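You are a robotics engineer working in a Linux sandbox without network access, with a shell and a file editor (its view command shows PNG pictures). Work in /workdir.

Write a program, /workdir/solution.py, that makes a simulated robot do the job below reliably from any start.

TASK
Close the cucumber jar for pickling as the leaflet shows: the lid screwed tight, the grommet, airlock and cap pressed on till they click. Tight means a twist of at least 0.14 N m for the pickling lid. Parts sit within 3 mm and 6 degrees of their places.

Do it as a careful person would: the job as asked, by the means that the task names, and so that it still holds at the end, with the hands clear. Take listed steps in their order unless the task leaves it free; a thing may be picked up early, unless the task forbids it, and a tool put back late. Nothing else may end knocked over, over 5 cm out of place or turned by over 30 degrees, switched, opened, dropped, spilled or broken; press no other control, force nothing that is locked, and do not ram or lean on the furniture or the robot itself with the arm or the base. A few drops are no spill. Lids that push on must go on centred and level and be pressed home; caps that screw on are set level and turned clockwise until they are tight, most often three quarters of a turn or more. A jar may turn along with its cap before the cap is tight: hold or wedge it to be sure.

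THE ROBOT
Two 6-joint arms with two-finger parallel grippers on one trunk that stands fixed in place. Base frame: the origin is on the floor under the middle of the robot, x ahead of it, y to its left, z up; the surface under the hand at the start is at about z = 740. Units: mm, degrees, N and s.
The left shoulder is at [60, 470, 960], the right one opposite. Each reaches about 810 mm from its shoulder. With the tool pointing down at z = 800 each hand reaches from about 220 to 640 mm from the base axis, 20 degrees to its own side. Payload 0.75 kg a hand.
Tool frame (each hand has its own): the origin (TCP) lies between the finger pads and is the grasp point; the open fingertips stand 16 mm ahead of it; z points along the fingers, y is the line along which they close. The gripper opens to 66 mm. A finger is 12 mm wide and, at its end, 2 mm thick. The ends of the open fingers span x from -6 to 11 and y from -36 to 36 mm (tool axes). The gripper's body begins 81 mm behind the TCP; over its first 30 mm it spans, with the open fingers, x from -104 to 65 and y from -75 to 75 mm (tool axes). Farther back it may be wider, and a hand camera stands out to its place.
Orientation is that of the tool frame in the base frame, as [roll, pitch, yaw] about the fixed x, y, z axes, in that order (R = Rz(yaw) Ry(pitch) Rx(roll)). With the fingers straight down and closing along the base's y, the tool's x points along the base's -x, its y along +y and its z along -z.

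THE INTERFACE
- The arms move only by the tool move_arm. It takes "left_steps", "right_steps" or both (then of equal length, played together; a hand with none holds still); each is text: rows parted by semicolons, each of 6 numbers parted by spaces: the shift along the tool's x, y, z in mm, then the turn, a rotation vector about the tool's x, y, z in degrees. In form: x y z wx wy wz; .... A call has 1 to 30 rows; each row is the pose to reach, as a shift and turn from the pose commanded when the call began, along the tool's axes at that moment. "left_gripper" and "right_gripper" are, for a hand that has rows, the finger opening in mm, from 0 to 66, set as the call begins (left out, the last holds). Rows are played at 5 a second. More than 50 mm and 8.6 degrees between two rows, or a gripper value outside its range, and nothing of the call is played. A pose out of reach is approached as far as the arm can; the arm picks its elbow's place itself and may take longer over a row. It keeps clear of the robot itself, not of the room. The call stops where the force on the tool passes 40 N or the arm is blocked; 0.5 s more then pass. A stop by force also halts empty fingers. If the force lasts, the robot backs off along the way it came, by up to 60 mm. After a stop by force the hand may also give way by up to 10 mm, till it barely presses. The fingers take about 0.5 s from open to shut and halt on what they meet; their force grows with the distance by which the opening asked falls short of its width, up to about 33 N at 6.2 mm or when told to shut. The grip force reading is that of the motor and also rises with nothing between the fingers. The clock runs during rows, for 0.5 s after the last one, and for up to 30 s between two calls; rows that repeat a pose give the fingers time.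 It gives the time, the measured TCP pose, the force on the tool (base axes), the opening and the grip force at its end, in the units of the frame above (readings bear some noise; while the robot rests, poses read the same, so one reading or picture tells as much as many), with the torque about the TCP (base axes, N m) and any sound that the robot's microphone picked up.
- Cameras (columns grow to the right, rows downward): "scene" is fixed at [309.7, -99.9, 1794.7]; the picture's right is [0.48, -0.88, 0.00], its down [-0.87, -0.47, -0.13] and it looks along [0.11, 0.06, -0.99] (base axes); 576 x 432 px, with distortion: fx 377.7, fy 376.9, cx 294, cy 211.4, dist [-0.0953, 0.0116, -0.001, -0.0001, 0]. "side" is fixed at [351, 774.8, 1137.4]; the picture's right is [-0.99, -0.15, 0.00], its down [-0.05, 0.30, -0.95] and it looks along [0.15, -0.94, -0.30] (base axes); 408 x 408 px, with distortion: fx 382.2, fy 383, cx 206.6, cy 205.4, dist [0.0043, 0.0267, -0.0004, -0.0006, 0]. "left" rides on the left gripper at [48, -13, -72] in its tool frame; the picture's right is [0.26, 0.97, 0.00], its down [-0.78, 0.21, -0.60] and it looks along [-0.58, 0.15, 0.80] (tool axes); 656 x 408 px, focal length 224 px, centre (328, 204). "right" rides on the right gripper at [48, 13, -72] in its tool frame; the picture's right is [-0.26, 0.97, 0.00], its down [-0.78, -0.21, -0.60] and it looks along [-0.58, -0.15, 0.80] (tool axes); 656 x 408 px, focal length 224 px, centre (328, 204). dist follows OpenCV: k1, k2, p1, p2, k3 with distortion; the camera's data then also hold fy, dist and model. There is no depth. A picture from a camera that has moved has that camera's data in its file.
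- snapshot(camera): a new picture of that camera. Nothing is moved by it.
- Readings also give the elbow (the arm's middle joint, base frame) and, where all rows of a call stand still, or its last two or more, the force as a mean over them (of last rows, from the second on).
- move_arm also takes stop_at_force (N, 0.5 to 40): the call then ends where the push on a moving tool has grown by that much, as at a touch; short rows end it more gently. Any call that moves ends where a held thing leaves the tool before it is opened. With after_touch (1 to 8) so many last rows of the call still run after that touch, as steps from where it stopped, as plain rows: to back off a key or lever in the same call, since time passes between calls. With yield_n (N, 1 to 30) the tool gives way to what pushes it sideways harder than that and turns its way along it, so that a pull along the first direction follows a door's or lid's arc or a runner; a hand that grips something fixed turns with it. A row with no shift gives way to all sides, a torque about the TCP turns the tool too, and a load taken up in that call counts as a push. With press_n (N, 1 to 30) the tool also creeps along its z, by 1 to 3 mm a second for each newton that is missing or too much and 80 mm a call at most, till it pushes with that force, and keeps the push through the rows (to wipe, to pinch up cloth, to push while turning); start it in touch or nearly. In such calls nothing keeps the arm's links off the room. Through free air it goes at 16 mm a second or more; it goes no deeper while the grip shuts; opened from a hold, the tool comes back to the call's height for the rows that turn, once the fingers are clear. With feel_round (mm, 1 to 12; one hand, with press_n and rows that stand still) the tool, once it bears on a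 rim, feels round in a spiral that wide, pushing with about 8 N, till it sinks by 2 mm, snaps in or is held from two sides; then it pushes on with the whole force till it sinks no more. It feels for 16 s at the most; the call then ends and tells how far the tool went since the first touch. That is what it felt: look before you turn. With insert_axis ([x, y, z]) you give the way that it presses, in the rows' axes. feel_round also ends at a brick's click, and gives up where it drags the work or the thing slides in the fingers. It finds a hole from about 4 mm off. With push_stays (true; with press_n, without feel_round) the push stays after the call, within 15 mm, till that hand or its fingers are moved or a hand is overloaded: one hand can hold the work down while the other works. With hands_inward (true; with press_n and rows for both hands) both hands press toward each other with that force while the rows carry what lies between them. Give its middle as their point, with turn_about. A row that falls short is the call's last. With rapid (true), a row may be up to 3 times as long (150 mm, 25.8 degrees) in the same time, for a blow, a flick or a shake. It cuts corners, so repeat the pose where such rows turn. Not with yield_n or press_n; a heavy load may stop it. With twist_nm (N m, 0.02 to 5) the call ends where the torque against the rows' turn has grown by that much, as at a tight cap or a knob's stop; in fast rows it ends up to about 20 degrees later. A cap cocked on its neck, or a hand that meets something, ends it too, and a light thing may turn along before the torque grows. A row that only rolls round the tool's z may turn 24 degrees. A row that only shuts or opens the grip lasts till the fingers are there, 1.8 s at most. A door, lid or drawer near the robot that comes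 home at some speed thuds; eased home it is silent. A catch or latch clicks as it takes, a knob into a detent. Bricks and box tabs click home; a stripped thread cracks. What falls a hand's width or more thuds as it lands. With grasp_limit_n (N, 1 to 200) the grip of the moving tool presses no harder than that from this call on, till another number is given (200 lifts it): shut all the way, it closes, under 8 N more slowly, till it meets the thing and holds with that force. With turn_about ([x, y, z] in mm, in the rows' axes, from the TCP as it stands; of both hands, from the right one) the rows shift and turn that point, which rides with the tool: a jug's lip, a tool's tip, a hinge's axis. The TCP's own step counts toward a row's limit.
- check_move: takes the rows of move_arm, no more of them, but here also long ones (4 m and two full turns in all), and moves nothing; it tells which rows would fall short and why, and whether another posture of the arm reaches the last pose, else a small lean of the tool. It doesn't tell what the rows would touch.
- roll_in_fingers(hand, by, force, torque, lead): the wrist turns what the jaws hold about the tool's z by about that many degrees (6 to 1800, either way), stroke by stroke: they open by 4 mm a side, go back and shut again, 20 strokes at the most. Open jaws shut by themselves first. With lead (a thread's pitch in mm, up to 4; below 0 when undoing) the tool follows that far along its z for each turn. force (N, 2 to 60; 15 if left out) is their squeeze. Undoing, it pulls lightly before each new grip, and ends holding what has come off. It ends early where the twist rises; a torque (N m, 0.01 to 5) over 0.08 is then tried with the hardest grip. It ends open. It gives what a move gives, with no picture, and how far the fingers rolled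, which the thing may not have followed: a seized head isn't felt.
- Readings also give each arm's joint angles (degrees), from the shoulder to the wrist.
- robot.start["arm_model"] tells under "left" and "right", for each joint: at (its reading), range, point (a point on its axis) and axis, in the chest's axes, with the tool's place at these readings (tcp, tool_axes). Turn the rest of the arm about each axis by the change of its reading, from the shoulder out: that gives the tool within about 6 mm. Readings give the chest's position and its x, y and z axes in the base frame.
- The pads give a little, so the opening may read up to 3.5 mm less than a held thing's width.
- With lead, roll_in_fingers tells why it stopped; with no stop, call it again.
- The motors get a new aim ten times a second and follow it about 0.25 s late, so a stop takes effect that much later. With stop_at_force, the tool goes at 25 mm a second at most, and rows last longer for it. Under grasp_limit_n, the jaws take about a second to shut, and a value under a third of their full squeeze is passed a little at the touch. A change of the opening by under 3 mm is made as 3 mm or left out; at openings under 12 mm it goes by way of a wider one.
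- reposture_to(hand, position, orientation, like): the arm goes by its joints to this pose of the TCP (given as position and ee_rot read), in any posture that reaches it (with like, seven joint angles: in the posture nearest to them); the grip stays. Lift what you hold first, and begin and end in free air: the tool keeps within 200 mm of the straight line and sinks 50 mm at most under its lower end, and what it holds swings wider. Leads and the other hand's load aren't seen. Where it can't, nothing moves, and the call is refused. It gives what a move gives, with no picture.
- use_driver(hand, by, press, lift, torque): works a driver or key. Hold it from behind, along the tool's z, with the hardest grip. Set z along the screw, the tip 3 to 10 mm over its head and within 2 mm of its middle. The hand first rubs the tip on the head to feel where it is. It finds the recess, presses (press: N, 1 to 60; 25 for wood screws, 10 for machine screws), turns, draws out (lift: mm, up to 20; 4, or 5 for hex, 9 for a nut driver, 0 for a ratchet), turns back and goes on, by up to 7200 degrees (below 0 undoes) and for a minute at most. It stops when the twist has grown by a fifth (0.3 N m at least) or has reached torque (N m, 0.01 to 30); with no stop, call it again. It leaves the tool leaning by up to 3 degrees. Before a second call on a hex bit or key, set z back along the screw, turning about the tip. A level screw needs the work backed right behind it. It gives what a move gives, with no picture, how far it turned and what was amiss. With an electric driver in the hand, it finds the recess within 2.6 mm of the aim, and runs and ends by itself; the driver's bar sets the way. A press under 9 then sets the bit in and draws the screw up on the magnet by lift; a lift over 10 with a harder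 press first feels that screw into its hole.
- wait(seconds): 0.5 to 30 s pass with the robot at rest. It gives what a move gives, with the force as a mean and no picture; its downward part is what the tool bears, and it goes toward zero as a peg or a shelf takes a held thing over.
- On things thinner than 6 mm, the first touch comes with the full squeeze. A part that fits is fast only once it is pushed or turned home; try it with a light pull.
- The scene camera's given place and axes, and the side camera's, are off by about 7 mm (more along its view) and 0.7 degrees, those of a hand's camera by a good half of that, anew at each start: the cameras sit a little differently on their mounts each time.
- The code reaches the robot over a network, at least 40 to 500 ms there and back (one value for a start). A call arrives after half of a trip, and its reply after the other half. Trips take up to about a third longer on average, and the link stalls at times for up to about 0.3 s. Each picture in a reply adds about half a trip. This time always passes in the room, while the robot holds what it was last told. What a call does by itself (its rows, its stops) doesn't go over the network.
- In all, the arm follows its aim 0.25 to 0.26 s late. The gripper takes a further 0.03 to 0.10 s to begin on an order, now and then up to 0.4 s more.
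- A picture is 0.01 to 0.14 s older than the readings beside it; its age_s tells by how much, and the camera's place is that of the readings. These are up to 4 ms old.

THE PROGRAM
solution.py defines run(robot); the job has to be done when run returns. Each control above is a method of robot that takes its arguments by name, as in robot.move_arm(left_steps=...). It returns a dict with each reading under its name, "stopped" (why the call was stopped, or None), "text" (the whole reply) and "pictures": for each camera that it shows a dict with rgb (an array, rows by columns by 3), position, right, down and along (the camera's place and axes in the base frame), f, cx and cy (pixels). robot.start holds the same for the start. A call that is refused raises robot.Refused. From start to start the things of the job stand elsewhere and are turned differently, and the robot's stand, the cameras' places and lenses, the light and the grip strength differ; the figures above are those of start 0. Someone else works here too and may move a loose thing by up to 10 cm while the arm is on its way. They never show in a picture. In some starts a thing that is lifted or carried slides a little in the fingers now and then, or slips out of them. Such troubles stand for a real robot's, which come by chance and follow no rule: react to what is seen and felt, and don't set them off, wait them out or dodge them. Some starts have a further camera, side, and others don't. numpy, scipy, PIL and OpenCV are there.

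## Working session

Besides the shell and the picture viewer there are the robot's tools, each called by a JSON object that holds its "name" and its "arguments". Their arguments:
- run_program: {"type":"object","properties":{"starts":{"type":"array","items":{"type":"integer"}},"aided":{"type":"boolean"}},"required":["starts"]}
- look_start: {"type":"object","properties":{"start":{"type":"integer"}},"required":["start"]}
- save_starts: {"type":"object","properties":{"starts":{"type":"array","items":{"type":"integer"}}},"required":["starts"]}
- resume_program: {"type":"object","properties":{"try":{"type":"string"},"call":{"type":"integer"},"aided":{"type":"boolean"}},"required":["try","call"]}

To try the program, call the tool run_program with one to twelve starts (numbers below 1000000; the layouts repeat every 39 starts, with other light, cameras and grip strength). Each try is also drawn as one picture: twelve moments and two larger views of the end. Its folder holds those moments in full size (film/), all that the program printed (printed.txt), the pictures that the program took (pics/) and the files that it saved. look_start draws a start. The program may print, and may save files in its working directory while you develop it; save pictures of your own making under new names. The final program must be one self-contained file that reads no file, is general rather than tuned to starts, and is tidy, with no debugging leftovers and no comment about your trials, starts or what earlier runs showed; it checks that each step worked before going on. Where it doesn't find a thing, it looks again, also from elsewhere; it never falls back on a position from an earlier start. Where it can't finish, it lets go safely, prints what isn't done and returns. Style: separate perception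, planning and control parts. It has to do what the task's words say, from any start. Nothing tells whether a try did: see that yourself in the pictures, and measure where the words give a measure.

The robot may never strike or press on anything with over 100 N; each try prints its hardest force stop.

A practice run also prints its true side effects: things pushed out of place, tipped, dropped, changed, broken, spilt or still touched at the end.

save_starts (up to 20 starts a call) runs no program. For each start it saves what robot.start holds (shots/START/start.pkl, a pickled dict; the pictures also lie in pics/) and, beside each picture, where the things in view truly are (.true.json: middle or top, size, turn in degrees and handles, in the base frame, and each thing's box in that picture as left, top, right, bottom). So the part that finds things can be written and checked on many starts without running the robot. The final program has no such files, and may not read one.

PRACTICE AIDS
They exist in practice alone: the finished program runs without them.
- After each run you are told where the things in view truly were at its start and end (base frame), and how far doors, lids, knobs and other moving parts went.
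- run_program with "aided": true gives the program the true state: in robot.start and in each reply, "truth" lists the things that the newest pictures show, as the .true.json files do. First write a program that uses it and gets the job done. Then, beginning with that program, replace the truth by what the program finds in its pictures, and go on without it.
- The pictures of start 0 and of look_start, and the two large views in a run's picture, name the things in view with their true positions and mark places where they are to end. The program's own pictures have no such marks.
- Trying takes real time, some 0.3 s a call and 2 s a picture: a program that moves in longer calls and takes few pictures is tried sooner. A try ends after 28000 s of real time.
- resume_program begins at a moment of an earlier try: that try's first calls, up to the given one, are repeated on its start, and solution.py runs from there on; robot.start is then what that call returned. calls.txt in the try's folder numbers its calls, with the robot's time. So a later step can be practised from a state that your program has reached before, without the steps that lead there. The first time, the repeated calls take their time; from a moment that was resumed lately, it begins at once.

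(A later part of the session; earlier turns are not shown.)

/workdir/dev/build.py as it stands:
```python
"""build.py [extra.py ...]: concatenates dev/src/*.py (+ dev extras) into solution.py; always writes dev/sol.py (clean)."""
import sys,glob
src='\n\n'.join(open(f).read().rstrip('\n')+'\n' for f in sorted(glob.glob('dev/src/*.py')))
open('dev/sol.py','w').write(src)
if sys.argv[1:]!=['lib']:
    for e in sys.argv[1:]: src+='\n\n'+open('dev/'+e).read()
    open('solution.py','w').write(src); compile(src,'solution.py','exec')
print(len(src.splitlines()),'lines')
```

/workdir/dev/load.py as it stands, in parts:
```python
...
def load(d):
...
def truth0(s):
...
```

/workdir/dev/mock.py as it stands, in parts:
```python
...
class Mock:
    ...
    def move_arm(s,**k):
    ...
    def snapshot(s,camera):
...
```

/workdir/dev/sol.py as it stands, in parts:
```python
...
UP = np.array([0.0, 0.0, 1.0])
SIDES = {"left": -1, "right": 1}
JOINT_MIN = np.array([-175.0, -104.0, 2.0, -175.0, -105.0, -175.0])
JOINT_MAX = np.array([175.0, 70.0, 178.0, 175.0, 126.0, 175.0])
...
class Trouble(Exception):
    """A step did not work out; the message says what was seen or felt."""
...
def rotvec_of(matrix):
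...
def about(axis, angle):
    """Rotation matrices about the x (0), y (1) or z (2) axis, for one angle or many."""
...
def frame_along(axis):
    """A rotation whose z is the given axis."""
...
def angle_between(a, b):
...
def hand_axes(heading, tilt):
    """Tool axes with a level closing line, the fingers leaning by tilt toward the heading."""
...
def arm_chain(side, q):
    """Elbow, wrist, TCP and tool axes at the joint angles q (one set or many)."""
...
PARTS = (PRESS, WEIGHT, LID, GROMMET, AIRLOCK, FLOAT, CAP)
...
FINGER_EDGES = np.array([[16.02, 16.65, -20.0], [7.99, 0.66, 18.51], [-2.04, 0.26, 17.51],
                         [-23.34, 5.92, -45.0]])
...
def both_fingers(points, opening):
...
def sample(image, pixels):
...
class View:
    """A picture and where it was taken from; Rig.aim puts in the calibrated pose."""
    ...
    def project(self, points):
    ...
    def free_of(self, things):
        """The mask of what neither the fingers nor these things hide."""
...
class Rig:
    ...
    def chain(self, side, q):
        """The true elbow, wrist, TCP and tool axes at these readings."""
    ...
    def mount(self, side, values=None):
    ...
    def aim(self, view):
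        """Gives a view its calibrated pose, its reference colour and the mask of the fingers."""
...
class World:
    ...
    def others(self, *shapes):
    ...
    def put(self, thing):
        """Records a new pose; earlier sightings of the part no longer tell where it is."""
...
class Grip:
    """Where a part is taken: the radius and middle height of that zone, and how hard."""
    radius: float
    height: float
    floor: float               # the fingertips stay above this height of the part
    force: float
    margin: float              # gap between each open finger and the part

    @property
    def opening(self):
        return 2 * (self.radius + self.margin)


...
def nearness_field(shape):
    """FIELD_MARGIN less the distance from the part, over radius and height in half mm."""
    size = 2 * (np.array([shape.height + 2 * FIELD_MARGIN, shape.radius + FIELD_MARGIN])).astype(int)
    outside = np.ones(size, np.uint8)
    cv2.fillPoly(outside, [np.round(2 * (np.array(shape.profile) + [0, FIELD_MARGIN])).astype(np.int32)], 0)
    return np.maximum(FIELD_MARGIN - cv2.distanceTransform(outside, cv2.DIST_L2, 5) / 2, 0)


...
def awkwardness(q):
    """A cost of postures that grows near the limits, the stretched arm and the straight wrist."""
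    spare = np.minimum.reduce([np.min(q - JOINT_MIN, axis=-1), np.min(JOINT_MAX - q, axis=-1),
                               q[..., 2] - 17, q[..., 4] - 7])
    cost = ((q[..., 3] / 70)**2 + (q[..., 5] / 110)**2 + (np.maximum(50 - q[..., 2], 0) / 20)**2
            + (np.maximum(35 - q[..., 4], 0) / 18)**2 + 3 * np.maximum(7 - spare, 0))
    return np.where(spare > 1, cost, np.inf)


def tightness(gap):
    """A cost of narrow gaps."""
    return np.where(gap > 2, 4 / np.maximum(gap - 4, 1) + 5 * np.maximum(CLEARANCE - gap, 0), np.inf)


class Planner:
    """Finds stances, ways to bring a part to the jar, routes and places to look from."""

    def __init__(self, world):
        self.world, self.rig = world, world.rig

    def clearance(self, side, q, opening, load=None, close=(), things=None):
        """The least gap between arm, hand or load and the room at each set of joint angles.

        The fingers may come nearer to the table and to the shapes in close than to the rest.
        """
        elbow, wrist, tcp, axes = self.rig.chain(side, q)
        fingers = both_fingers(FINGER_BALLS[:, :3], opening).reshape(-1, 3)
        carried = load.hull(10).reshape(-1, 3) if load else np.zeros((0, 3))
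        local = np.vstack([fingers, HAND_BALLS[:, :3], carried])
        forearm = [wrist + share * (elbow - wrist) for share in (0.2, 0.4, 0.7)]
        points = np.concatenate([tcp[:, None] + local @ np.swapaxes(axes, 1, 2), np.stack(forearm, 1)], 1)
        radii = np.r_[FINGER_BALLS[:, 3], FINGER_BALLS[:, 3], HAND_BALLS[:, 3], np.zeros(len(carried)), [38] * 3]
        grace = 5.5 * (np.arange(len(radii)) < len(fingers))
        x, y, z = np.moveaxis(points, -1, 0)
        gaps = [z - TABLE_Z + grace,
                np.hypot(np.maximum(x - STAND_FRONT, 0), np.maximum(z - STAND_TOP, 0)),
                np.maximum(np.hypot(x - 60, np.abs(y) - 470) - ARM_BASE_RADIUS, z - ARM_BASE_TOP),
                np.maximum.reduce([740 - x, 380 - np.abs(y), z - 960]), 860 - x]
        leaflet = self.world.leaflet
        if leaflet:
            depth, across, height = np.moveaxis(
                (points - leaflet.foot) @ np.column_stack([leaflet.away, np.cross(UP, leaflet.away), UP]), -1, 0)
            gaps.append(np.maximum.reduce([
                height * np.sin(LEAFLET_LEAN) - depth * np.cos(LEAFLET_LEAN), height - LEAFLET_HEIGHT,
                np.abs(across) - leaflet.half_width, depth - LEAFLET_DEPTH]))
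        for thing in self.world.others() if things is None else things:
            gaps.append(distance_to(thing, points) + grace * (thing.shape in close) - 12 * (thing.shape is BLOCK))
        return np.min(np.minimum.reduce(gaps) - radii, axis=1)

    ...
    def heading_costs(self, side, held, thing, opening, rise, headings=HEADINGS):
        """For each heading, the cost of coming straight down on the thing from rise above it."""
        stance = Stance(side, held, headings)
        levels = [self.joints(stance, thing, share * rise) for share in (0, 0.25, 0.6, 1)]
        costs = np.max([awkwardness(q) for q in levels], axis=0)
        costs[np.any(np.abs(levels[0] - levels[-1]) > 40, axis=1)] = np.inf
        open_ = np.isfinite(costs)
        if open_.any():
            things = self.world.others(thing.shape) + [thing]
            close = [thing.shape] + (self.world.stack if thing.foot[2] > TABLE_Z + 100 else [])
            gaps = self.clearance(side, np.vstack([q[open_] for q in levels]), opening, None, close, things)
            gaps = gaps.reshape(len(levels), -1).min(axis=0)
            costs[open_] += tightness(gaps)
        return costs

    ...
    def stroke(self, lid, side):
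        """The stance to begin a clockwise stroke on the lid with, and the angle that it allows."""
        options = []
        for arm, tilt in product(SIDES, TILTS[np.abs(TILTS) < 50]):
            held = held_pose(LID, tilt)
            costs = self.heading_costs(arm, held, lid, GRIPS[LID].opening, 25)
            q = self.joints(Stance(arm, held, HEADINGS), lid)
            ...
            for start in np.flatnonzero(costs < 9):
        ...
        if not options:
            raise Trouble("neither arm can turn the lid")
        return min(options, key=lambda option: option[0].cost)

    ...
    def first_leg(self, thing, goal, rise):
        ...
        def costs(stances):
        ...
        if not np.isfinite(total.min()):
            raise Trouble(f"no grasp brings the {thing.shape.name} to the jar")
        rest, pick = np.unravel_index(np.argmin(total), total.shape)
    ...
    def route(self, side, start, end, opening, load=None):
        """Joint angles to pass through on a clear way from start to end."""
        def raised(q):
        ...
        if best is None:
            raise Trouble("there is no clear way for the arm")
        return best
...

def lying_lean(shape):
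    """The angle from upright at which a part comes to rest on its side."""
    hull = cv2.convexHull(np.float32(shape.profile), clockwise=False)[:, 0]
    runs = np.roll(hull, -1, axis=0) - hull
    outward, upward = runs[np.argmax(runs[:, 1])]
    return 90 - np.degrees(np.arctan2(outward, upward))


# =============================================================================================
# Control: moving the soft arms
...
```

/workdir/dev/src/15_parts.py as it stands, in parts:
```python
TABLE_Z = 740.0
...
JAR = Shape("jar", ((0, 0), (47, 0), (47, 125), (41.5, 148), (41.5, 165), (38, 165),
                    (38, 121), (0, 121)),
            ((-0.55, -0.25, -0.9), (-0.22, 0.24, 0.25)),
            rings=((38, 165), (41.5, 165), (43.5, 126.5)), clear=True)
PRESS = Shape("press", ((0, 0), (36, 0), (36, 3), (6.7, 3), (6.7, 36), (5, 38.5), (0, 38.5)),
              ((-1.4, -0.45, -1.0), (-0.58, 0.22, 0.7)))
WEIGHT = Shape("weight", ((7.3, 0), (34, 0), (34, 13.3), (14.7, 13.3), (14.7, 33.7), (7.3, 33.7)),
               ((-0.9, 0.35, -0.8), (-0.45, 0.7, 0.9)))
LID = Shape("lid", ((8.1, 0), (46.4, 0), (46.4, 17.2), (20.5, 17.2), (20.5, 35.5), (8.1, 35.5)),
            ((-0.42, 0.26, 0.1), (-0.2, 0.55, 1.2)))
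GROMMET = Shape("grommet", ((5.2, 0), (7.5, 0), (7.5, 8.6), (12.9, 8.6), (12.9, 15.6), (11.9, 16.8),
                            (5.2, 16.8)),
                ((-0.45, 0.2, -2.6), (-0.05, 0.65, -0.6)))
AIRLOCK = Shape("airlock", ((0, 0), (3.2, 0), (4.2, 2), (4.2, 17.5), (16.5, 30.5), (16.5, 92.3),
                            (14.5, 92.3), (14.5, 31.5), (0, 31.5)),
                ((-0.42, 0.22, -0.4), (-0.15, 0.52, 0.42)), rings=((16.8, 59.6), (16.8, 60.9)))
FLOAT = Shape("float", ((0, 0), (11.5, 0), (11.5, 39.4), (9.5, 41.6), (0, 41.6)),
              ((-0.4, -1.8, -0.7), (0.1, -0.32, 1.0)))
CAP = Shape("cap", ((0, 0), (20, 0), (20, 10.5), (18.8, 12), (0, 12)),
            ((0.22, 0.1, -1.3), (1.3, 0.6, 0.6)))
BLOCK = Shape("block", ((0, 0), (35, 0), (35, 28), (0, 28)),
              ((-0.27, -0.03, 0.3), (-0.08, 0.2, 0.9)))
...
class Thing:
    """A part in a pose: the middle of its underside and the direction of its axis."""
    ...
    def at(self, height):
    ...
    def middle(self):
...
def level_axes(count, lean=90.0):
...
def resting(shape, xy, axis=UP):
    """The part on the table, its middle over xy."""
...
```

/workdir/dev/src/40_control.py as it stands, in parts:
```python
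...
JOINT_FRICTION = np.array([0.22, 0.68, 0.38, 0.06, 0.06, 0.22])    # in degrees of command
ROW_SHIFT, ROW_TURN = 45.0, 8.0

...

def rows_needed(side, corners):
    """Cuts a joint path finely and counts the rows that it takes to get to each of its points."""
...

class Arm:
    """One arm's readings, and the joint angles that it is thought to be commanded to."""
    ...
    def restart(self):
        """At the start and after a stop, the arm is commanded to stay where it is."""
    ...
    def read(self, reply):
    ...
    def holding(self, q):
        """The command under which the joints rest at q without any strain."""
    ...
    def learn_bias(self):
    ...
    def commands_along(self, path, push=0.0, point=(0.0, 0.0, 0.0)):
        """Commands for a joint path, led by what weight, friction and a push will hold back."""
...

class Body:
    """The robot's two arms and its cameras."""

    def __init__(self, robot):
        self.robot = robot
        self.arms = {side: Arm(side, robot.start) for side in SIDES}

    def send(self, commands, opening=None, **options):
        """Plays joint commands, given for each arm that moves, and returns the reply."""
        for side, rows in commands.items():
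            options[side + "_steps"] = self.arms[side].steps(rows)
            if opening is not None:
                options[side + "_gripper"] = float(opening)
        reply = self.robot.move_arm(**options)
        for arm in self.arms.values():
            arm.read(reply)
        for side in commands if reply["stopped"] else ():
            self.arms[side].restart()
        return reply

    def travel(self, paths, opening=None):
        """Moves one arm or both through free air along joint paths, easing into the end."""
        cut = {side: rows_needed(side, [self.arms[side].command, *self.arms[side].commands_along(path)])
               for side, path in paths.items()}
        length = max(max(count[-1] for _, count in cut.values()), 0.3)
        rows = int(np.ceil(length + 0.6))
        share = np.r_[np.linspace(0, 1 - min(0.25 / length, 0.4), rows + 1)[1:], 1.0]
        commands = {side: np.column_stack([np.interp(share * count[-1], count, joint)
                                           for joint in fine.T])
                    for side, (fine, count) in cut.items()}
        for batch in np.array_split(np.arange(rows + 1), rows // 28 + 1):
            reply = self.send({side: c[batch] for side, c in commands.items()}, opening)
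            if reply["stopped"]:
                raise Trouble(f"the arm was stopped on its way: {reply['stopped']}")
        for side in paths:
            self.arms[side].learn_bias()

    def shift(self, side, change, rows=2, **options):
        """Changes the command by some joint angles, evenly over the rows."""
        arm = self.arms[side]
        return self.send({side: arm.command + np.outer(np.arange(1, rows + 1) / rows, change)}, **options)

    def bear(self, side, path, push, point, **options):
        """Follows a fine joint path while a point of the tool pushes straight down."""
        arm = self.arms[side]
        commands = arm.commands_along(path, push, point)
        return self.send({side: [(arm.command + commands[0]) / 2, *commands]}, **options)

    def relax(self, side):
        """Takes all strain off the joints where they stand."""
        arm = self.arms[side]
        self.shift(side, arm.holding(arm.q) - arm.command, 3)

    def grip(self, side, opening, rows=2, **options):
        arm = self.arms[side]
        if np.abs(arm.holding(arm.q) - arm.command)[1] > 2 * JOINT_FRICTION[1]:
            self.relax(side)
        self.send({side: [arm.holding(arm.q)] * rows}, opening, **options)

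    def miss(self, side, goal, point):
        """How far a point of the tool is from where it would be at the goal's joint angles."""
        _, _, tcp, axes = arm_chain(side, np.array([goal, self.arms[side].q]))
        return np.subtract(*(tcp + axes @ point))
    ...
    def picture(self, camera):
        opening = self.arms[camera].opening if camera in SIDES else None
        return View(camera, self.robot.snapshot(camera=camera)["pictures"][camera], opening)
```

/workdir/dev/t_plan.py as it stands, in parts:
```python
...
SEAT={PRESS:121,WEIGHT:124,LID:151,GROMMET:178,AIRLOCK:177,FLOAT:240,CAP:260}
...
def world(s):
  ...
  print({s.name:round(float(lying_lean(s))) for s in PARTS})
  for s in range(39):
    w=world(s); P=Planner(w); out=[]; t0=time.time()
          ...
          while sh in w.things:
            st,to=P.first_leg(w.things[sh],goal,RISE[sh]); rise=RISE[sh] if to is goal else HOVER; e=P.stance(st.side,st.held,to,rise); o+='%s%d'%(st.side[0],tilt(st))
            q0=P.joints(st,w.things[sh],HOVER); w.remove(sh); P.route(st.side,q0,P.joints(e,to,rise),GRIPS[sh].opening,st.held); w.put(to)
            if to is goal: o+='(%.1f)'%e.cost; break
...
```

```bash
cd /workdir && cp -r dev/src dev/src_ctx5 && cat > dev/src/30_planning.py <<'EOF'
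# =============================================================================================
# Planning: grasps, clearances and routes
# =============================================================================================

@dataclass(frozen=True)
class Grip:
    """Where a part is taken: the radius and middle height of that zone, and how hard."""
    radius: float
    height: float
    floor: float = 0.0         # the fingertips stay above this height of the part
    force: float = 0.0
    margin: float = 0.0        # gap between each open finger and the part

    @property
    def opening(self):
        return 2 * (self.radius + self.margin)


# The usual grip of each part comes first; further ones are for tight places.
GRIPS = {PRESS: [Grip(6.7, 28, 17, 25, 6)],
         WEIGHT: [Grip(14.7, 26, 16, 30, 4)],
         LID: [Grip(20.5, 28, 20, 60, 7)],
         GROMMET: [Grip(12.9, 13.5, 9.8, 2.5, 6)],
         AIRLOCK: [Grip(16.5, 70, 50, 30, 8), Grip(16.5, 70, 50, 30, 3.5),
                   Grip(16.5, 82, 62, 30, 3.5), Grip(16.5, 52, 36, 30, 3.5)],
         FLOAT: [Grip(11.5, 35, 30, 10, 4)],
         CAP: [Grip(20.0, 8, 3, 10, 6)]}
# Where the fingertips bear on the parts that are pressed home.
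TOUCHES = {GROMMET: Grip(7.5, GROMMET.height), AIRLOCK: Grip(14.5, AIRLOCK.height),
           CAP: Grip(3.0, CAP.height)}
FINGERTIP_X, FINGERTIP_Z = 2.5, 18.0
WIDE_OPEN = 66.0
HOVER = 55.0
CLEARANCE = 6.0
RELAY_COST = 4.0
TILTS = np.r_[np.arange(-48.0, 49, 6), np.arange(54.0, 127, 9), np.arange(-126.0, -53, 9)]
HEADING_STEP = 5.0
HEADINGS = np.arange(0.0, 360, HEADING_STEP)

# Balls (x, y, z, radius) that cover a finger, y outward from its pad, and the rest of the hand.
FINGER_BALLS = np.array([[0, 1.5, 16, 2], [6, 1.5, 16, 2], [-3, 3.5, 4, 4], [8, 3.5, 4, 4],
                         [-6, 6.5, -9, 6.5], [8, 6.5, -9, 6.5], [-8, 12, -25, 11],
                         [10, 12, -25, 11], [0, 18, -45, 22], [0, 22, -68, 24]])
HAND_BALLS = np.array([[0, -52, -100, 27], [0, -18, -100, 27], [0, 18, -100, 27],
                       [0, 52, -100, 27], [0, 0, -140, 40], [0, 0, -195, 40], [54, 0, -82, 28],
                       [40, 0, -115, 25], [-48, 0, -128, 30], [-78, -10, -128, 32],
                       [-78, 10, -128, 32]])
# Balls along the forearm: the share of the way from the wrist to the elbow, and the radius.
FOREARM_BALLS = np.array([[0.15, 34], [0.3, 30], [0.5, 30], [0.7, 34]])
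STAND_FRONT, STAND_TOP, ARM_BASE_RADIUS, ARM_BASE_TOP = 178.0, 838.0, 75.0, 1010.0
LEAFLET_HEIGHT, LEAFLET_DEPTH, LEAFLET_LEAN = 268.0, 200.0, np.radians(28.0)
FIELD_MARGIN = 80


@cache
def nearness_field(shape):
    """FIELD_MARGIN less the distance from the part, over radius and height in half mm."""
    size = 2 * int(shape.height + 2 * FIELD_MARGIN), 2 * int(shape.radius + FIELD_MARGIN)
    outside = np.ones(size, np.uint8)
    corners = 2 * (np.array(shape.profile) + [0, FIELD_MARGIN])
    cv2.fillPoly(outside, [np.round(corners).astype(np.int32)], 0)
    return np.maximum(FIELD_MARGIN - cv2.distanceTransform(outside, cv2.DIST_L2, 5) / 2, 0)


def distance_to(thing, points):
    offset = points - thing.foot
    height = offset @ thing.axis
    radius = np.sqrt(np.maximum(np.sum(offset**2, axis=-1) - height**2, 0))
    cells = 2 * np.stack([radius, height + FIELD_MARGIN], axis=-1)
    return FIELD_MARGIN - sample(nearness_field(thing.shape), cells)


def distance_to_leaflet(leaflet, points):
    axes = np.column_stack([leaflet.away, np.cross(UP, leaflet.away), UP])
    depth, across, height = np.moveaxis((points - leaflet.foot) @ axes, -1, 0)
    return np.maximum.reduce([height * np.sin(LEAFLET_LEAN) - depth * np.cos(LEAFLET_LEAN),
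                              height - LEAFLET_HEIGHT, np.abs(across) - leaflet.half_width,
                              depth - LEAFLET_DEPTH])


def distance_to_fixtures(points):
    """The distance from the robot's own stand, from the table's far corners and from its back."""
    x, y, z = np.moveaxis(points, -1, 0)
    return np.minimum.reduce([
        np.hypot(np.maximum(x - STAND_FRONT, 0), np.maximum(z - STAND_TOP, 0)),
        np.maximum(np.hypot(x - 60, np.abs(y) - 470) - ARM_BASE_RADIUS, z - ARM_BASE_TOP),
        np.maximum.reduce([740 - x, 380 - np.abs(y), z - 960]), 860 - x])


def tilted_axis(tilt):
    """A part's axis in the tool frame when the fingers lean by tilt against it."""
    return -about(1, tilt)[:, 2]


def held_pose(shape, grip, tilt):
    """The part in the tool frame when it is gripped with this tilt."""
    axis = tilted_axis(tilt)
    room = grip.height - grip.floor - 5 * abs(axis[0])
    depth = np.clip(room / -axis[2], 2.5, 10) if abs(tilt) < 50 else min(grip.radius, 9)
    return Thing(shape, np.array([FINGERTIP_X, 0, FINGERTIP_Z - depth]) - grip.height * axis, axis)


def pressed_pose(shape, tilt):
    """The part in the tool frame when the fingertips touch its top with this tilt."""
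    axis = tilted_axis(tilt)
    tips = FINGER_EDGES[1:3] * [1, 0, 1]
    shares = np.exp(-tips @ axis)
    return Thing(shape, shares @ tips / shares.sum() - shape.height * axis, axis)


@dataclass(frozen=True)
class Stance:
    """A way to have a part at the fingers: arm, grip, the part in the tool frame, heading."""
    side: str
    grip: Grip
    held: Thing
    heading: float = 0.0
    cost: float = np.inf

    @property
    def pinch(self):
        """The point of the tool that lies on the part's axis, between the fingers."""
        return self.held.at(self.grip.height)

    def tool(self, thing):
        axes = frame_along(thing.axis) @ about(2, self.heading) @ frame_along(self.held.axis).T
        return thing.foot - axes @ self.held.foot, axes

    def charged(self, cost):
        return replace(self, cost=self.cost + cost)


def costs_of(stances):
    return np.array([stance.cost for stance in stances])


def awkwardness(q):
    """A cost of postures that grows near the limits, the stretched arm and the straight wrist."""
    spare = np.minimum.reduce([np.min(q - JOINT_MIN, axis=-1), np.min(JOINT_MAX - q, axis=-1),
                               q[..., 2] - 17, q[..., 4] - 7])
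    cost = ((q[..., 3] / 70)**2 + (q[..., 5] / 110)**2 + (np.maximum(50 - q[..., 2], 0) / 20)**2
            + (np.maximum(35 - q[..., 4], 0) / 18)**2 + 3 * np.maximum(7 - spare, 0))
    return np.where(spare > 0.5, cost, np.inf)


def tightness(gap):
    """A cost of narrow gaps."""
    cost = 4 / np.maximum(gap - 4, 1) + 5 * np.maximum(CLEARANCE - gap, 0)
    return np.where(gap > 0.5, cost, np.inf)


class Planner:
    """Finds stances, ways to bring a part to the jar, routes and places to look from."""

    def __init__(self, world):
        self.world, self.rig = world, world.rig

    def clearance(self, side, q, opening, load=None, close=(), things=None):
        """The least gap between arm, hand or load and the room at each set of joint angles.

        The fingers may come nearer to the table and to the shapes in close than to the rest.
        """
        elbow, wrist, tcp, axes = self.rig.chain(side, q)
        fingers = both_fingers(FINGER_BALLS[:, :3], opening).reshape(-1, 3)
        carried = load.hull(10).reshape(-1, 3) if load else np.zeros((0, 3))
        local = np.vstack([fingers, HAND_BALLS[:, :3], carried])
        forearm = wrist[:, None] + FOREARM_BALLS[:, :1] * (elbow - wrist)[:, None]
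        points = np.concatenate([tcp[:, None] + local @ np.swapaxes(axes, 1, 2), forearm], axis=1)
        radii = np.r_[FINGER_BALLS[:, 3], FINGER_BALLS[:, 3], HAND_BALLS[:, 3],
                      np.zeros(len(carried)), FOREARM_BALLS[:, 1]]
        grace = 5.5 * (np.arange(len(radii)) < len(fingers))
        gaps = [points[..., 2] - TABLE_Z + grace, distance_to_fixtures(points)]
        if self.world.leaflet:
            gaps.append(distance_to_leaflet(self.world.leaflet, points))
        for thing in self.world.others() if things is None else things:
            corners = 12 * (thing.shape is BLOCK)
            gaps.append(distance_to(thing, points) + grace * (thing.shape in close) - corners)
        return np.min(np.minimum.reduce(gaps) - radii, axis=1)

    def joints(self, stance, thing, rise=0.0):
        tcp, axes = stance.tool(thing)
        return self.rig.joints(stance.side, tcp + np.multiply.outer(rise, UP), axes)

    def heading_costs(self, stance, thing, rise):
        """For each heading, the cost of coming straight down on the thing from rise above it."""
        stance = replace(stance, heading=HEADINGS)
        levels = [self.joints(stance, thing, share * rise) for share in (0, 0.25, 0.6, 1)]
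        costs = np.max([awkwardness(q) for q in levels], axis=0)
        costs[np.any(np.abs(levels[0] - levels[-1]) > 40, axis=1)] = np.inf
        usable = np.isfinite(costs)
        if usable.any():
            things = self.world.others(thing.shape) + [thing]
            close = [thing.shape] + (self.world.stack if thing.foot[2] > TABLE_Z + 100 else [])
            gaps = self.clearance(stance.side, np.vstack([q[usable] for q in levels]),
                                  stance.grip.opening, None, close, things)
            costs[usable] += tightness(gaps.reshape(len(levels), -1).min(axis=0))
        return costs

    def headed(self, stance, thing, rise=HOVER):
        """The stance with its best heading on the thing; its cost is infinite if it has none."""
        costs = self.heading_costs(stance, thing, rise)
        return replace(stance, heading=HEADINGS[np.argmin(costs)], cost=costs.min())

    def stances(self, thing, grips, rise=HOVER):
        """The best stance on the thing for each arm, grip and tilt."""
        lean = angle_between(thing.axis, UP)
        stances = []
        for side, grip, tilt in product(SIDES, grips, TILTS):
            stance = Stance(side, grip, held_pose(thing.shape, grip, tilt))
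            slant = abs(abs(tilt) - lean)
            if slant <= (95 if thing.shape is AIRLOCK else 50):
                stance = self.headed(stance, thing, rise)
            stances.append(stance.charged((slant / 30)**2 + (grip is not grips[0])))
        return stances

    def pressing(self, thing, side):
        """The stance to press on a part's top with the fingertips, of this arm if it suits."""
        stances = [self.headed(Stance(arm, TOUCHES[thing.shape], pressed_pose(thing.shape, tilt)),
                               thing, 40).charged((tilt / 12)**2 + 3 * (arm != side))
                   for arm, tilt in product(SIDES, TILTS[np.abs(TILTS) < 50])]
        if not np.isfinite(costs_of(stances).min()):
            raise Trouble(f"neither arm can press on the {thing.shape.name}")
        return stances[np.argmin(costs_of(stances))]

    def stroke(self, lid, side):
        """The stance to begin a clockwise stroke on the lid with, and the angle that it allows."""
        grip, options = GRIPS[LID][0], []
        for arm, tilt in product(SIDES, TILTS[np.abs(TILTS) < 50]):
            stance = Stance(arm, grip, held_pose(LID, grip, tilt), HEADINGS)
            costs, q = self.heading_costs(stance, lid, 25), self.joints(stance, lid)
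            smooth = np.abs(q - np.roll(q, 1, axis=0)).max(axis=1) < 2.5 * HEADING_STEP
            smooth &= np.roll(costs, 1) < 9
            for start in np.flatnonzero(costs < 9):
                steps = np.argmin(np.r_[smooth[start - np.arange(int(160 / HEADING_STEP))], False])
                span = steps * HEADING_STEP
                if span >= 30:
                    mean = costs[start - np.arange(steps + 1)].mean()
                    cost = 300 / span + (tilt / 20)**2 + 0.5 * mean + (arm != side)
                    options.append((replace(stance, heading=HEADINGS[start], cost=cost), span))
        if not options:
            raise Trouble("neither arm can turn the lid")
        return min(options, key=lambda option: option[0].cost)

    def free_spots(self, shape, count):
        """Places on the table, spread out and clear of everything, to set a part down at."""
        grid = np.array(list(product(np.arange(330.0, 580, 20), np.arange(-300.0, 301, 20))))
        room = np.min([np.linalg.norm(grid - thing.middle[:2], axis=1)
                       - (70 if thing.shape in (JAR, BLOCK, AIRLOCK) else thing.shape.radius + 10)
                       for thing in self.world.others(shape)], axis=0)
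        leaflet = self.world.leaflet
        if leaflet:
            room = np.minimum(room, (leaflet.foot[:2] - grid) @ leaflet.away[:2] - 10)
        room -= max(shape.radius, shape.height / 2)
        merit = np.minimum(room, 40) - 0.15 * np.linalg.norm(grid - [330, 0], axis=1)
        merit[room < 8] = -np.inf
        spots = []
        while len(spots) < count and np.isfinite(merit.max()):
            spots.append(grid[np.argmax(merit)])
            merit[np.linalg.norm(grid - spots[-1], axis=1) < 55] = -np.inf
        return spots

    def rests(self, thing):
        """Poses in which a part can be left on the table to be taken again in another way."""
        shape = thing.shape
        axes = [] if shape is AIRLOCK else [UP]
        if shape is AIRLOCK or thing.axis[2] < -0.5:
            axes += level_axes(6, lying_lean(shape))
        spots = self.free_spots(shape, 8 if len(axes) == 1 else 4)
        return [resting(shape, spot, axis) for spot, axis in product(spots, axes)]

    def cheapest_way(self, thing, goal, rise, grips):
        """The cost of bringing a part to its goal, the first stance, and where that leg ends."""
        picks, finish = self.stances(thing, grips), costs_of(self.stances(goal, grips, rise))
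        direct = costs_of(picks) + finish
        if direct.min() < RELAY_COST + 2 * finish.min():
            return direct.min(), picks[np.argmin(direct)], goal
        rests = self.rests(thing)
        table = np.array([finish] + [costs_of(self.stances(rest, grips)) for rest in rests])
        onward = np.r_[0.0, np.full(len(rests), np.inf)]
        for _ in range(2):
            best = np.min(table + onward[:, None], axis=0)
            onward[1:] = RELAY_COST + np.min(table[1:] + best, axis=1)
        total = costs_of(picks) + table + onward[:, None]
        rest, pick = np.unravel_index(np.argmin(total), total.shape)
        return total.min(), picks[pick], ([goal] + rests)[rest]

    def first_leg(self, thing, goal, rise):
        """The stance to take a part with and where to bring it: the goal, or a rest on the way."""
        grips = GRIPS[thing.shape]
        cost, stance, end = self.cheapest_way(thing, goal, rise, grips[:1])
        if cost > 20 and len(grips) > 1:
            cost, stance, end = self.cheapest_way(thing, goal, rise, grips)
        if not np.isfinite(cost):
            raise Trouble(f"no grasp brings the {thing.shape.name} to the jar")
        return stance, end

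    def route(self, side, start, end, opening, load=None):
        """Joint angles to pass through on a clear way from start to end."""
        def raised(q):
            vias = [q + [0, -lift, fold, 0, (lift - fold) * np.cos(np.radians(q[3])), 0]
                    for lift in (9, 20, 34) for fold in (0, lift, 2 * lift)]
            for via in vias:
                via[4] = np.clip(via[4], 15, 118)
            return [q] + [via for via in vias if np.isfinite(awkwardness(via))]

        if not np.isfinite(end).all():
            raise Trouble("a pose is out of reach")
        ends = self.clearance(side, np.array([start, end]), opening, load)
        paths = [np.array([start, a, b, end]) for a, b in product(raised(start), raised(end))]
        paths.sort(key=lambda path: np.abs(np.diff(path, axis=0)).max(axis=1).sum())
        best, best_spare = None, -12.0
        for path in paths:
            q = np.vstack([np.linspace(a, b, int(np.abs(b - a).max() / 2) + 2)
                           for a, b in zip(path, path[1:])])
            tcp = self.rig.tool(side, q)[0]
            wanted = [gap - 2 + 0.15 * np.linalg.norm(tcp - tcp[i], axis=1)
                      for gap, i in zip(ends, (0, -1))]
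            gaps = self.clearance(side, q, opening, load)
            spare = np.min(gaps - np.minimum(np.minimum(*wanted), 24))
            if spare >= 0:
                return list(path[1:])
            if spare > best_spare and gaps.min() > min(ends.min() - 1, 3):
                best, best_spare = list(path[1:]), spare
        if best is None:
            raise Trouble("there is no clear way for the arm")
        return best

    def over(self, point, surcharges):
        """An arm and its joint angles with the hand at a point in free air, looking down."""
        heading, tilt = np.array(list(product(HEADINGS, np.arange(-12.0, 61, 12)))).T
        options = []
        for side, surcharge in surcharges.items():
            q = self.rig.joints(side, point, hand_axes(heading, tilt))
            costs = awkwardness(q) + (tilt / 30)**2 + surcharge
            usable = np.isfinite(costs)
            if usable.any():
                costs[usable] += tightness(self.clearance(side, q[usable], WIDE_OPEN) - 8)
            options.append((costs.min(), side, q[np.argmin(costs)]))
        cost, side, q = min(options, key=lambda option: option[0])
        if not np.isfinite(cost):
            raise Trouble("neither hand gets over that place")
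        return side, q

    def outlook(self, view, q, target, opening, load=None, slant=35.0):
        """Joint angles near q from which a hand's camera sees the target, at most at this slant.

        The view is any of that camera; it tells the lens and what the fingers and load hide.
        """
        side, view = view.camera, copy(view)
        view.q, view.opening = q, opening
        tcp, axes = self.rig.tool(side, q)
        free = self.rig.aim(view).free_of([load.carried(tcp, axes)] if load else [])
        free = cv2.erode(free, np.ones((9, 9)), borderValue=0)
        shape = target.shape
        marks = target.points(shape.radius, shape.height * np.array([[0.75], [1]]),
                              np.arange(0, 6.2, 0.4)).reshape(-1, 3)
        across = np.arange(-150.0, 151, 20 if slant < 20 else 25)
        places = tcp + np.array(list(product(across, across, (0.0, 30.0, 70.0))))
        options, costs = [], []
        for swing, nod in product((0, -25, 25), (0, 13, 26, -13)):
            turned = about(2, swing) @ axes @ about(1, nod)
            seen = sample(free, view.project(tcp + (marks - places[:, None]) @ turned @ axes.T))
            rays = places + turned @ self.rig.mount(side)[0] - target.at(shape.height)
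            options.append(self.rig.joints(side, places, turned))
            costs.append(np.linalg.norm(places - tcp, axis=1) / 250 + abs(swing) / 120
                         + abs(nod) / 80 + 3 * np.maximum(0.85 - seen.mean(axis=1), 0)
                         + np.maximum(angle_between(rays, UP) - slant, 0) / 30)
        options, costs = np.vstack(options), np.concatenate(costs)
        costs += 0.05 * awkwardness(options) + (np.abs(options - q).max(axis=1) > 50)
        best = [i for i in np.argsort(costs)[:600] if np.isfinite(costs[i])]
        gaps = self.clearance(side, np.vstack([q, options[best]]), opening, load)
        clear = options[best][gaps[1:] > min(gaps[0] - 1, 18)]
        return clear[0] if len(clear) else q
EOF
python3 - <<'EOF'
import re
p='dev/src/15_parts.py'; s=open(p).read()
s+='''

def lying_lean(shape):
    """The angle from upright at which a part comes to rest on its side."""
    hull = cv2.convexHull(np.float32(shape.profile), clockwise=False)[:, 0]
    runs = np.roll(hull, -1, axis=0) - hull
    outward, upward = runs[np.argmax(runs[:, 1])]
    return 90 - np.degrees(np.arctan2(outward, upward))
'''
open(p,'w').write(s)
p='dev/src/40_control.py'; s=open(p).read()
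a=s.index('def rows_needed'); b=s.index('class Arm')
s=s[:a]+'''def row_lengths(side, path):
    """How many rows of the greatest length it takes from each point of a joint path to the next."""
    _, _, tcp, axes = arm_chain(side, path)
    shift = np.linalg.norm(np.diff(tcp, axis=0), axis=1)
    swing = np.linalg.norm(rotvec_of(axes[1:] @ np.swapaxes(axes[:-1], 1, 2)), axis=1)
    return np.maximum(shift / ROW_SHIFT, swing / ROW_TURN) + 1e-9


def interpolated(path, marks, at):
    """The joint angles at some marks, of a path whose points have the given marks."""
    return np.column_stack([np.interp(at, marks, joint) for joint in np.transpose(path)])


def in_reach(path):
    if not np.isfinite(path).all():
        raise Trouble("a pose is out of reach")
    return np.array(path)


'''+s[b:]
a=s.index('class Body'); b=s.index('    def shift(self, side, change')
s=s[:a]+'''class Body:
    """The robot's two arms, its cameras and its microphone."""

    def __init__(self, robot):
        self.robot = robot
        self.arms = {side: Arm(side, robot.start) for side in SIDES}
        self.clicks = 0            # how many fits were heard to snap in and not to pop out again

    def listen(self, reply):
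        heard = str(reply.get("heard"))
        self.clicks += heard.count("snap") + heard.count("click") - heard.count("pop")
        return reply

    def send(self, commands, opening=None, **options):
        """Plays joint commands, given for each arm that moves; tells why they stopped, if so."""
        paths = {side: in_reach([self.arms[side].command, *rows]) for side, rows in commands.items()}
        lengths = np.max([row_lengths(side, path) for side, path in paths.items()], axis=0)
        marks = np.concatenate([row + np.linspace(0, 1, int(length / 1.04) + 2)[1:]
                                for row, length in enumerate(lengths)])
        for batch in np.array_split(marks, (len(marks) - 1) // MOST_ROWS + 1):
            for side, path in paths.items():
                rows = interpolated(path, np.arange(len(path)), batch)
                options[side + "_steps"] = self.arms[side].steps(rows)
                if opening is not None:
                    options[side + "_gripper"] = float(opening)
            reply = self.listen(self.robot.move_arm(**options))
            for arm in self.arms.values():
                arm.read(reply)
            if reply["stopped"]:
                for side in paths:
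                    self.arms[side].restart()
                return reply["stopped"]
        return None

    def travel(self, paths, opening=None):
        """Moves one arm or both through free air along joint paths, easing into the end."""
        fine, marks = {}, {}
        for side, path in paths.items():
            corners = [self.arms[side].command, *self.arms[side].commands_along(in_reach(path))]
            fine[side] = np.vstack([np.linspace(a, b, 40) for a, b in zip(corners, corners[1:])])
            marks[side] = np.r_[0.0, np.cumsum(row_lengths(side, fine[side]))]
        length = max(0.3, *(each[-1] for each in marks.values()))
        rows = int(np.ceil(length + 0.6))
        shares = np.r_[np.linspace(0, 1 - min(0.25 / length, 0.4), rows + 1)[1:], 1.0]
        stopped = self.send({side: interpolated(fine[side], marks[side], shares * marks[side][-1])
                             for side in paths}, opening)
        if stopped:
            raise Trouble(f"the arm did not get there: {stopped}")
        for side in paths:
            self.arms[side].learn_bias()

'''+s[b:]
a=s.index('    def shift(self, side, change'); b=s.index('    def miss(')
s=s[:a]+'''    def bear(self, side, path, push, point, **options):
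        """Follows a fine joint path while a point of the tool pushes straight down."""
        arm = self.arms[side]
        commands = arm.commands_along(in_reach(path), push, point)
        return self.send({side: [(arm.command + commands[0]) / 2, *commands]}, **options)

    def relax(self, side):
        """Takes all strain off the joints where they stand."""
        arm = self.arms[side]
        self.send({side: np.linspace(arm.command, arm.holding(arm.q), 4)[1:]})

    def grip(self, side, opening, rows=2, **options):
        self.send({side: [self.arms[side].command] * rows}, opening, **options)

'''+s[b:]
s=s.replace('ROW_SHIFT, ROW_TURN = 45.0, 8.0','ROW_SHIFT, ROW_TURN, MOST_ROWS = 45.0, 8.0, 30')
s=s.replace('''        _, _, tcp, axes = arm_chain(side, np.array([goal, self.arms[side].q]))''','''        _, _, tcp, axes = arm_chain(side, in_reach([goal, self.arms[side].q]))''')
s=s.replace('''        return View(camera, self.robot.snapshot(camera=camera)["pictures"][camera], opening)''','''        reply = self.listen(self.robot.snapshot(camera=camera))
        return View(camera, reply["pictures"][camera], opening)''')
open(p,'w').write(s)
p='dev/t_plan.py'; s=open(p).read()
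s=s.replace("e=P.stance(st.side,st.held,to,rise)","e=P.headed(st,to,rise)").replace("GRIPS[sh].opening","st.grip.opening").replace("for s in range(39):","for s in (map(int,sys.argv[1:]) if sys.argv[1:] else range(39)):").replace("o+='%s%d'%(st.side[0],tilt(st))","o+='%s%d%s'%(st.side[0],tilt(st),'' if st.cost<8 else '[%.0f]'%st.cost)")
open(p,'w').write(s)
EOF
echo "pass" > dev/src/50_job.py; python3 dev/build.py lib; (python3 dev/t_plan.py $(seq 0 19) > /tmp/a.txt 2>&1 & python3 dev/t_plan.py $(seq 20 38) > /tmp/b.txt 2>&1; wait); cat /tmp/a.txt /tmp/b.txt | sed 's/  */ /g' | cut -c1-150
```

```text
1376 lines
{'press': 131, 'weight': 133, 'lid': 145, 'grommet': 58, 'airlock': 90, 'float': 90, 'cap': 90}
0 9s pr:l6r0(0.5) we:l-6r-6(0.9) li:l12r-6(0.8) gr:r18(1.3) ai:r-63(1.2) fl:r-12(1.5) ca:r0(0.6) 
1 7s pr:r0(0.5) we:r6(1.0) li:l-6r-6(0.8) gr:r-12(1.2) ai:r42(0.8) fl:r-6(1.7) ca:r-6(0.6) 
2 8s pr:r12(1.3) we:l-6r18(0.9) li:r42(1.2) gr:r18(1.4) ai:l48(0.8) fl:r24(2.7) ca:r24(0.9) 
3 6s pr:l12(0.7) we:l12(1.1) li:l12(1.0) gr:r18(2.0) ai:r72(2.4) fl:l24(1.9) ca:l24(0.6) 
4 6s pr:r6(0.5) we:l24(1.0) li:l24(0.9) gr:r-6(1.3) ai:r42(0.7) fl:r-6(2.2) ca:r0(0.6) 
5 6s pr:r6(0.5) we:l6(1.2) li:l12(0.8) gr:r-6(1.6) ai:r54(1.9) fl:r12(1.7) ca:r6(0.6) 
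6 7s pr:r0(0.5) we:l-6r24(1.0) li:r12(0.8) gr:r6(1.3) ai:r-81(1.9) fl:r12(1.7) ca:r-6(0.8) 
7 7s pr:r18(0.7) we:l-6r18(0.9) li:l36(0.9) gr:r18(1.4) ai:r-81(2.3) fl:r-30(3.3) ca:r24(0.9) 
8 13s pr:r0(0.5) we:r12(0.9) li:l-6r-6(0.8) gr:r-18(1.2) ai:r-99r42(0.8) fl:r6(1.7) ca:r-6(0.6) 
9 9s pr:r0(0.5) we:l-6r0(1.0) li:l30(1.3) gr:r6(1.3) ai:r-90(1.9) fl:r18(1.6) ca:r-6(0.6) 
10 8s pr:l24r24(1.8) we:r24(1.5) li:l-6r24(1.3) gr:r24(2.3) ai:r90l63(1.0) fl:r36(2.0) ca:r36(0.7) 
11 8s pr:l0(0.5) we:l0(1.0) li:l18(0.8) gr:r-36(3.9) ai:l-72(1.8) fl:l24(1.6) ca:r12l0(0.6) 
12 6s pr:l18(0.8) we:l18(1.0) li:r0(0.9) gr:r6(1.3) ai:r-81(2.1) fl:r12(1.8) ca:r12(0.6) 
13 7s pr:r6(0.5) we:l-6r6(1.0) li:r12(0.8) gr:r6(1.4) ai:r-63(1.8) fl:r18(1.6) ca:r12(0.8) 
14 6s pr:l0(0.5) we:l12(0.9) li:l0(0.9) gr:r6(1.5) ai:r-72(2.0) fl:r18(1.8) ca:r18(0.6) 
15 6s pr:l12(0.8) we:l12(1.2) li:l12(1.1) gr:l12(1.9) ai:r54(1.9) fl:r6(1.8) ca:r0(0.9) 
16 6s pr:r0(0.5) we:l0(1.0) li:r6(0.9) gr:r12(1.3) ai:r42(0.7) fl:r6(1.7) ca:r0(0.6) 
17 6s pr:r0(0.5) we:r18(0.9) li:r6(0.9) gr:r6(1.3) ai:r63(2.2) fl:r6(1.7) ca:r-6(0.6) 
18 7s pr:l0r0(0.5) we:r18(0.9) li:r30(0.9) gr:r6(1.3) ai:r42(0.8) fl:r0(1.9) ca:r0(0.6) 
19 7s pr:r0(0.5) we:l-6r-6(0.9) li:r12(0.8) gr:r0(1.4) ai:r42(0.6) fl:r6(1.9) ca:r0(1.1) 
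{'press': 131, 'weight': 133, 'lid': 145, 'grommet': 58, 'airlock': 90, 'float': 90, 'cap': 90}
20 7s pr:r6(0.5) we:l-6r6(1.0) li:l36(1.0) gr:r0(1.7) ai:r54(1.8) fl:r12(2.1) ca:r12(0.6) 
21 12s pr:l6(0.5) we:l6(1.0) li:l12(0.8) gr:l24(1.5) ai:r-81l48(1.1) fl:l48(2.1) ca:l42(0.6) 
22 10s pr:l0r0(0.5) we:l-6r-6(0.9) li:r12(0.8) gr:r-6(1.3) ai:r81(2.6) fl:r6(1.7) ca:l36r6(0.6) 
23 6s pr:l6(0.5) we:l0(1.3) li:l6(0.9) gr:r-6(1.3) ai:r72(2.3) fl:r6(1.8) ca:r-12(1.4) 
24 6s pr:r24(1.3) we:l24(1.1) li:r24(0.8) gr:r6(1.3) ai:r42(0.8) fl:r6(1.7) ca:r0(0.6) 
25 8s pr:l18(0.8) we:l18(1.0) li:l18(0.9) gr:r36(3.3) ai:r90r54(0.6) fl:r48(2.5) ca:r-48(2.9) 
26 8s pr:l0(0.5) we:l-6(0.9) li:l0(0.9) gr:r6l-6(1.3) ai:l-72(1.1) fl:r0l-6(1.7) ca:l18(0.6) 
27 8s pr:r0(0.5) we:l-6r-6(0.9) li:l42(1.0) gr:r12(1.3) ai:r54(2.1) fl:r12(1.7) ca:r0(0.6) 
28 6s pr:l0(0.5) we:l6(1.0) li:l-6(0.8) gr:r24(2.0) ai:r42(0.4) fl:r36(1.8) ca:l12(0.6) 
29 25s pr:l6r6(0.6) we:r24(1.0) li:l30(1.7) gr:r12(1.3) ai:!no grasp bri fl:r18(1.9) ca:r18(0.6) 
30 31s pr:r12(0.5) we:l-24(5.5) li:l30(1.0) gr:r-6(1.3) ai:r-108r42(0.8) fl:r-6(1.7) ca:r0(0.6) 
31 7s pr:r0(0.5) we:l18(1.9) li:r-6(0.8) gr:r0(1.4) ai:r-54(1.2) fl:r-6(1.7) ca:r0(0.6) 
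32 6s pr:r12(0.7) we:r12(1.0) li:l-30(3.0) gr:r12(1.6) ai:r-48(1.7) fl:r24(1.8) ca:r24(0.6) 
33 7s pr:r-6(0.5) we:l-6r0(1.0) li:l30(1.2) gr:r6(1.3) ai:r-90(2.1) fl:r6(1.7) ca:r0(0.6) 
34 7s pr:r12(0.5) we:l6r-6(0.9) li:r18(0.8) gr:r-6(1.3) ai:r54(2.0) fl:r-6(1.8) ca:r0(0.6) 
35 10s pr:l0r6(0.5) we:l-6r6(1.0) li:r30(0.8) gr:r6(1.3) ai:r-72(1.9) fl:r12(2.1) ca:r36[41](0.6) 
36 6s pr:r0(0.5) we:l24(1.5) li:l24(1.4) gr:r-6(1.3) ai:r42(0.7) fl:r24(1.6) ca:r6(0.6) 
37 13s pr:r6(0.5) we:l-6r6(1.0) li:l18r6(0.9) gr:r6(1.3) ai:r-108r42(0.5) fl:r18(1.6) ca:l-48[17]r12(0.8)
38 7s pr:r0(0.5) we:l12r-6(0.9) li:r12(0.8) gr:r-6(1.3) ai:r-72(1.6) fl:r-6(1.7) ca:r-6(0.6) 
```

```bash
cd /workdir && python3 - <<'EOF'
import sys; sys.path.insert(0,'dev')
from load import *
T=truth0(29)
for k,t in T.items():
    if 'pinwheel' not in k: print(k,t['centre'],t.get('size'),t.get('yaw'))
im=cv2.imread('shots/29/pics/000_scene.png'); cv2.imwrite('/tmp/v.png',cv2.resize(im[60:330,120:480],None,fx=2.5,fy=2.5,interpolation=cv2.INTER_CUBIC))
EOF
```

```text
cucumber jar [459.0, -72.0, 822.0] [94.0, 94.0, 165.0] -9.0
pickle press [481.0, 51.0, 759.0] [72.0, 72.0, 39.0] -52.0
pickling weight [585.0, -101.0, 757.0] [68.0, 65.0, 34.0] -8.0
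airlock float [437.0, -171.0, 761.0] [23.0, 23.0, 42.0] -31.0
pickling lid [574.0, 270.0, 758.0] [93.0, 93.0, 36.0] 168.0
grommet [579.0, -326.0, 748.0] [26.0, 26.0, 17.0] -168.0
airlock [567.0, -185.0, 757.0] [34.0, 34.0, 92.0] -105.0
airlock cap [416.0, -251.0, 746.0] [40.0, 40.0, 12.0] -142.0
airlock block [550.0, -250.0, 754.0] [70.0, 60.0, 28.0] -90.0
```

View /tmp/v.png

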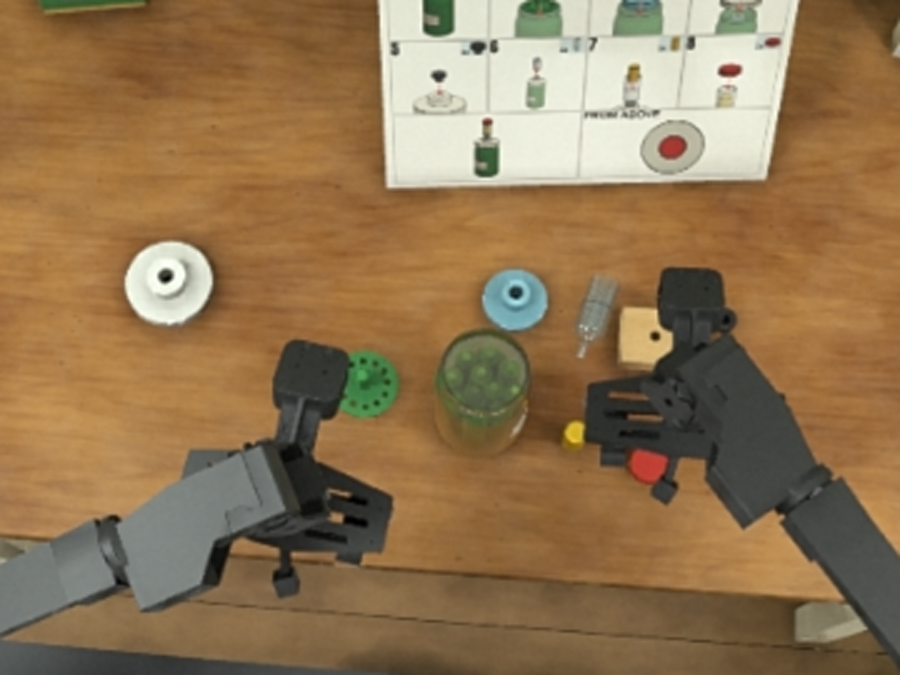

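```bash
cd /workdir && cat > /tmp/d29.py <<'EOF'
import sys; sys.path.insert(0,'dev')
from t_plan import *
w=world(29); P=Planner(w)
for sh in PARTS[:4]: w.put(Thing(sh,w.things[JAR].at(SEAT[sh]))); w.stack.append(sh)
th=w.things[AIRLOCK]; print(th, w.leaflet)
for g in GRIPS[AIRLOCK][1:]:
  for t in sorted(TILTS):
    st=Stance('right',g,held_pose(AIRLOCK,g,t),HEADINGS); q=P.joints(st,th); a=awkwardness(q); ok=np.isfinite(a)&np.isfinite(awkwardness(P.joints(st,th,55.)))
    if not ok.any(): continue
    gaps={o.shape.name:P.clearance('right',q[ok],g.opening,None,[AIRLOCK],[o]) for o in w.others()}
    tot=np.min(list(gaps.values()),axis=0); i=np.argmax(tot)
    if tot[i]>-4: print(g.height,t,HEADINGS[ok][i],'awk %.1f'%a[ok][i],'gap %.1f'%tot[i],min(gaps,key=lambda k:gaps[k][i]),q[ok][i])
EOF
python3 /tmp/d29.py | head -50
```

```text
Thing(shape=Shape(name='airlock', profile=((0, 0), (3.2, 0), (4.2, 2), (4.2, 17.5), (16.5, 30.5), (16.5, 92.3), (14.5, 92.3), (14.5, 31.5), (0, 31.5)), colour=((-0.42, 0.22, -0.4), (-0.15, 0.52, 0.42)), rings=((16.8, 59.6), (16.8, 60.9)), clear=False), foot=array([ 522.4, -173.1,  756.5]), axis=array([ 1. , -0.3,  0. ])) None
70 108.0 345.0 awk 17.1 gap -2.8 block [ 35.5  68.4  34.3 -23.8  78.   53.3]
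82 -99.0 175.0 awk 16.1 gap -3.2 block [  30.5   67.7   33.3  -10.2   76.4 -132.7]
82 90.0 5.0 awk 18.8 gap -3.3 block [25.5 68.9 30.3  3.9 77.6 39.8]
82 99.0 355.0 awk 20.7 gap -1.7 block [ 30.2  69.5  29.5 -10.1  78.3  46.6]
82 108.0 350.0 awk 9.1 gap -1.4 block [ 33.5  65.8  38.8 -21.   71.7  53. ]
82 117.0 340.0 awk 20.4 gap -0.1 lid [ 37.6  69.5  35.4 -34.3  75.7  56.6]
```

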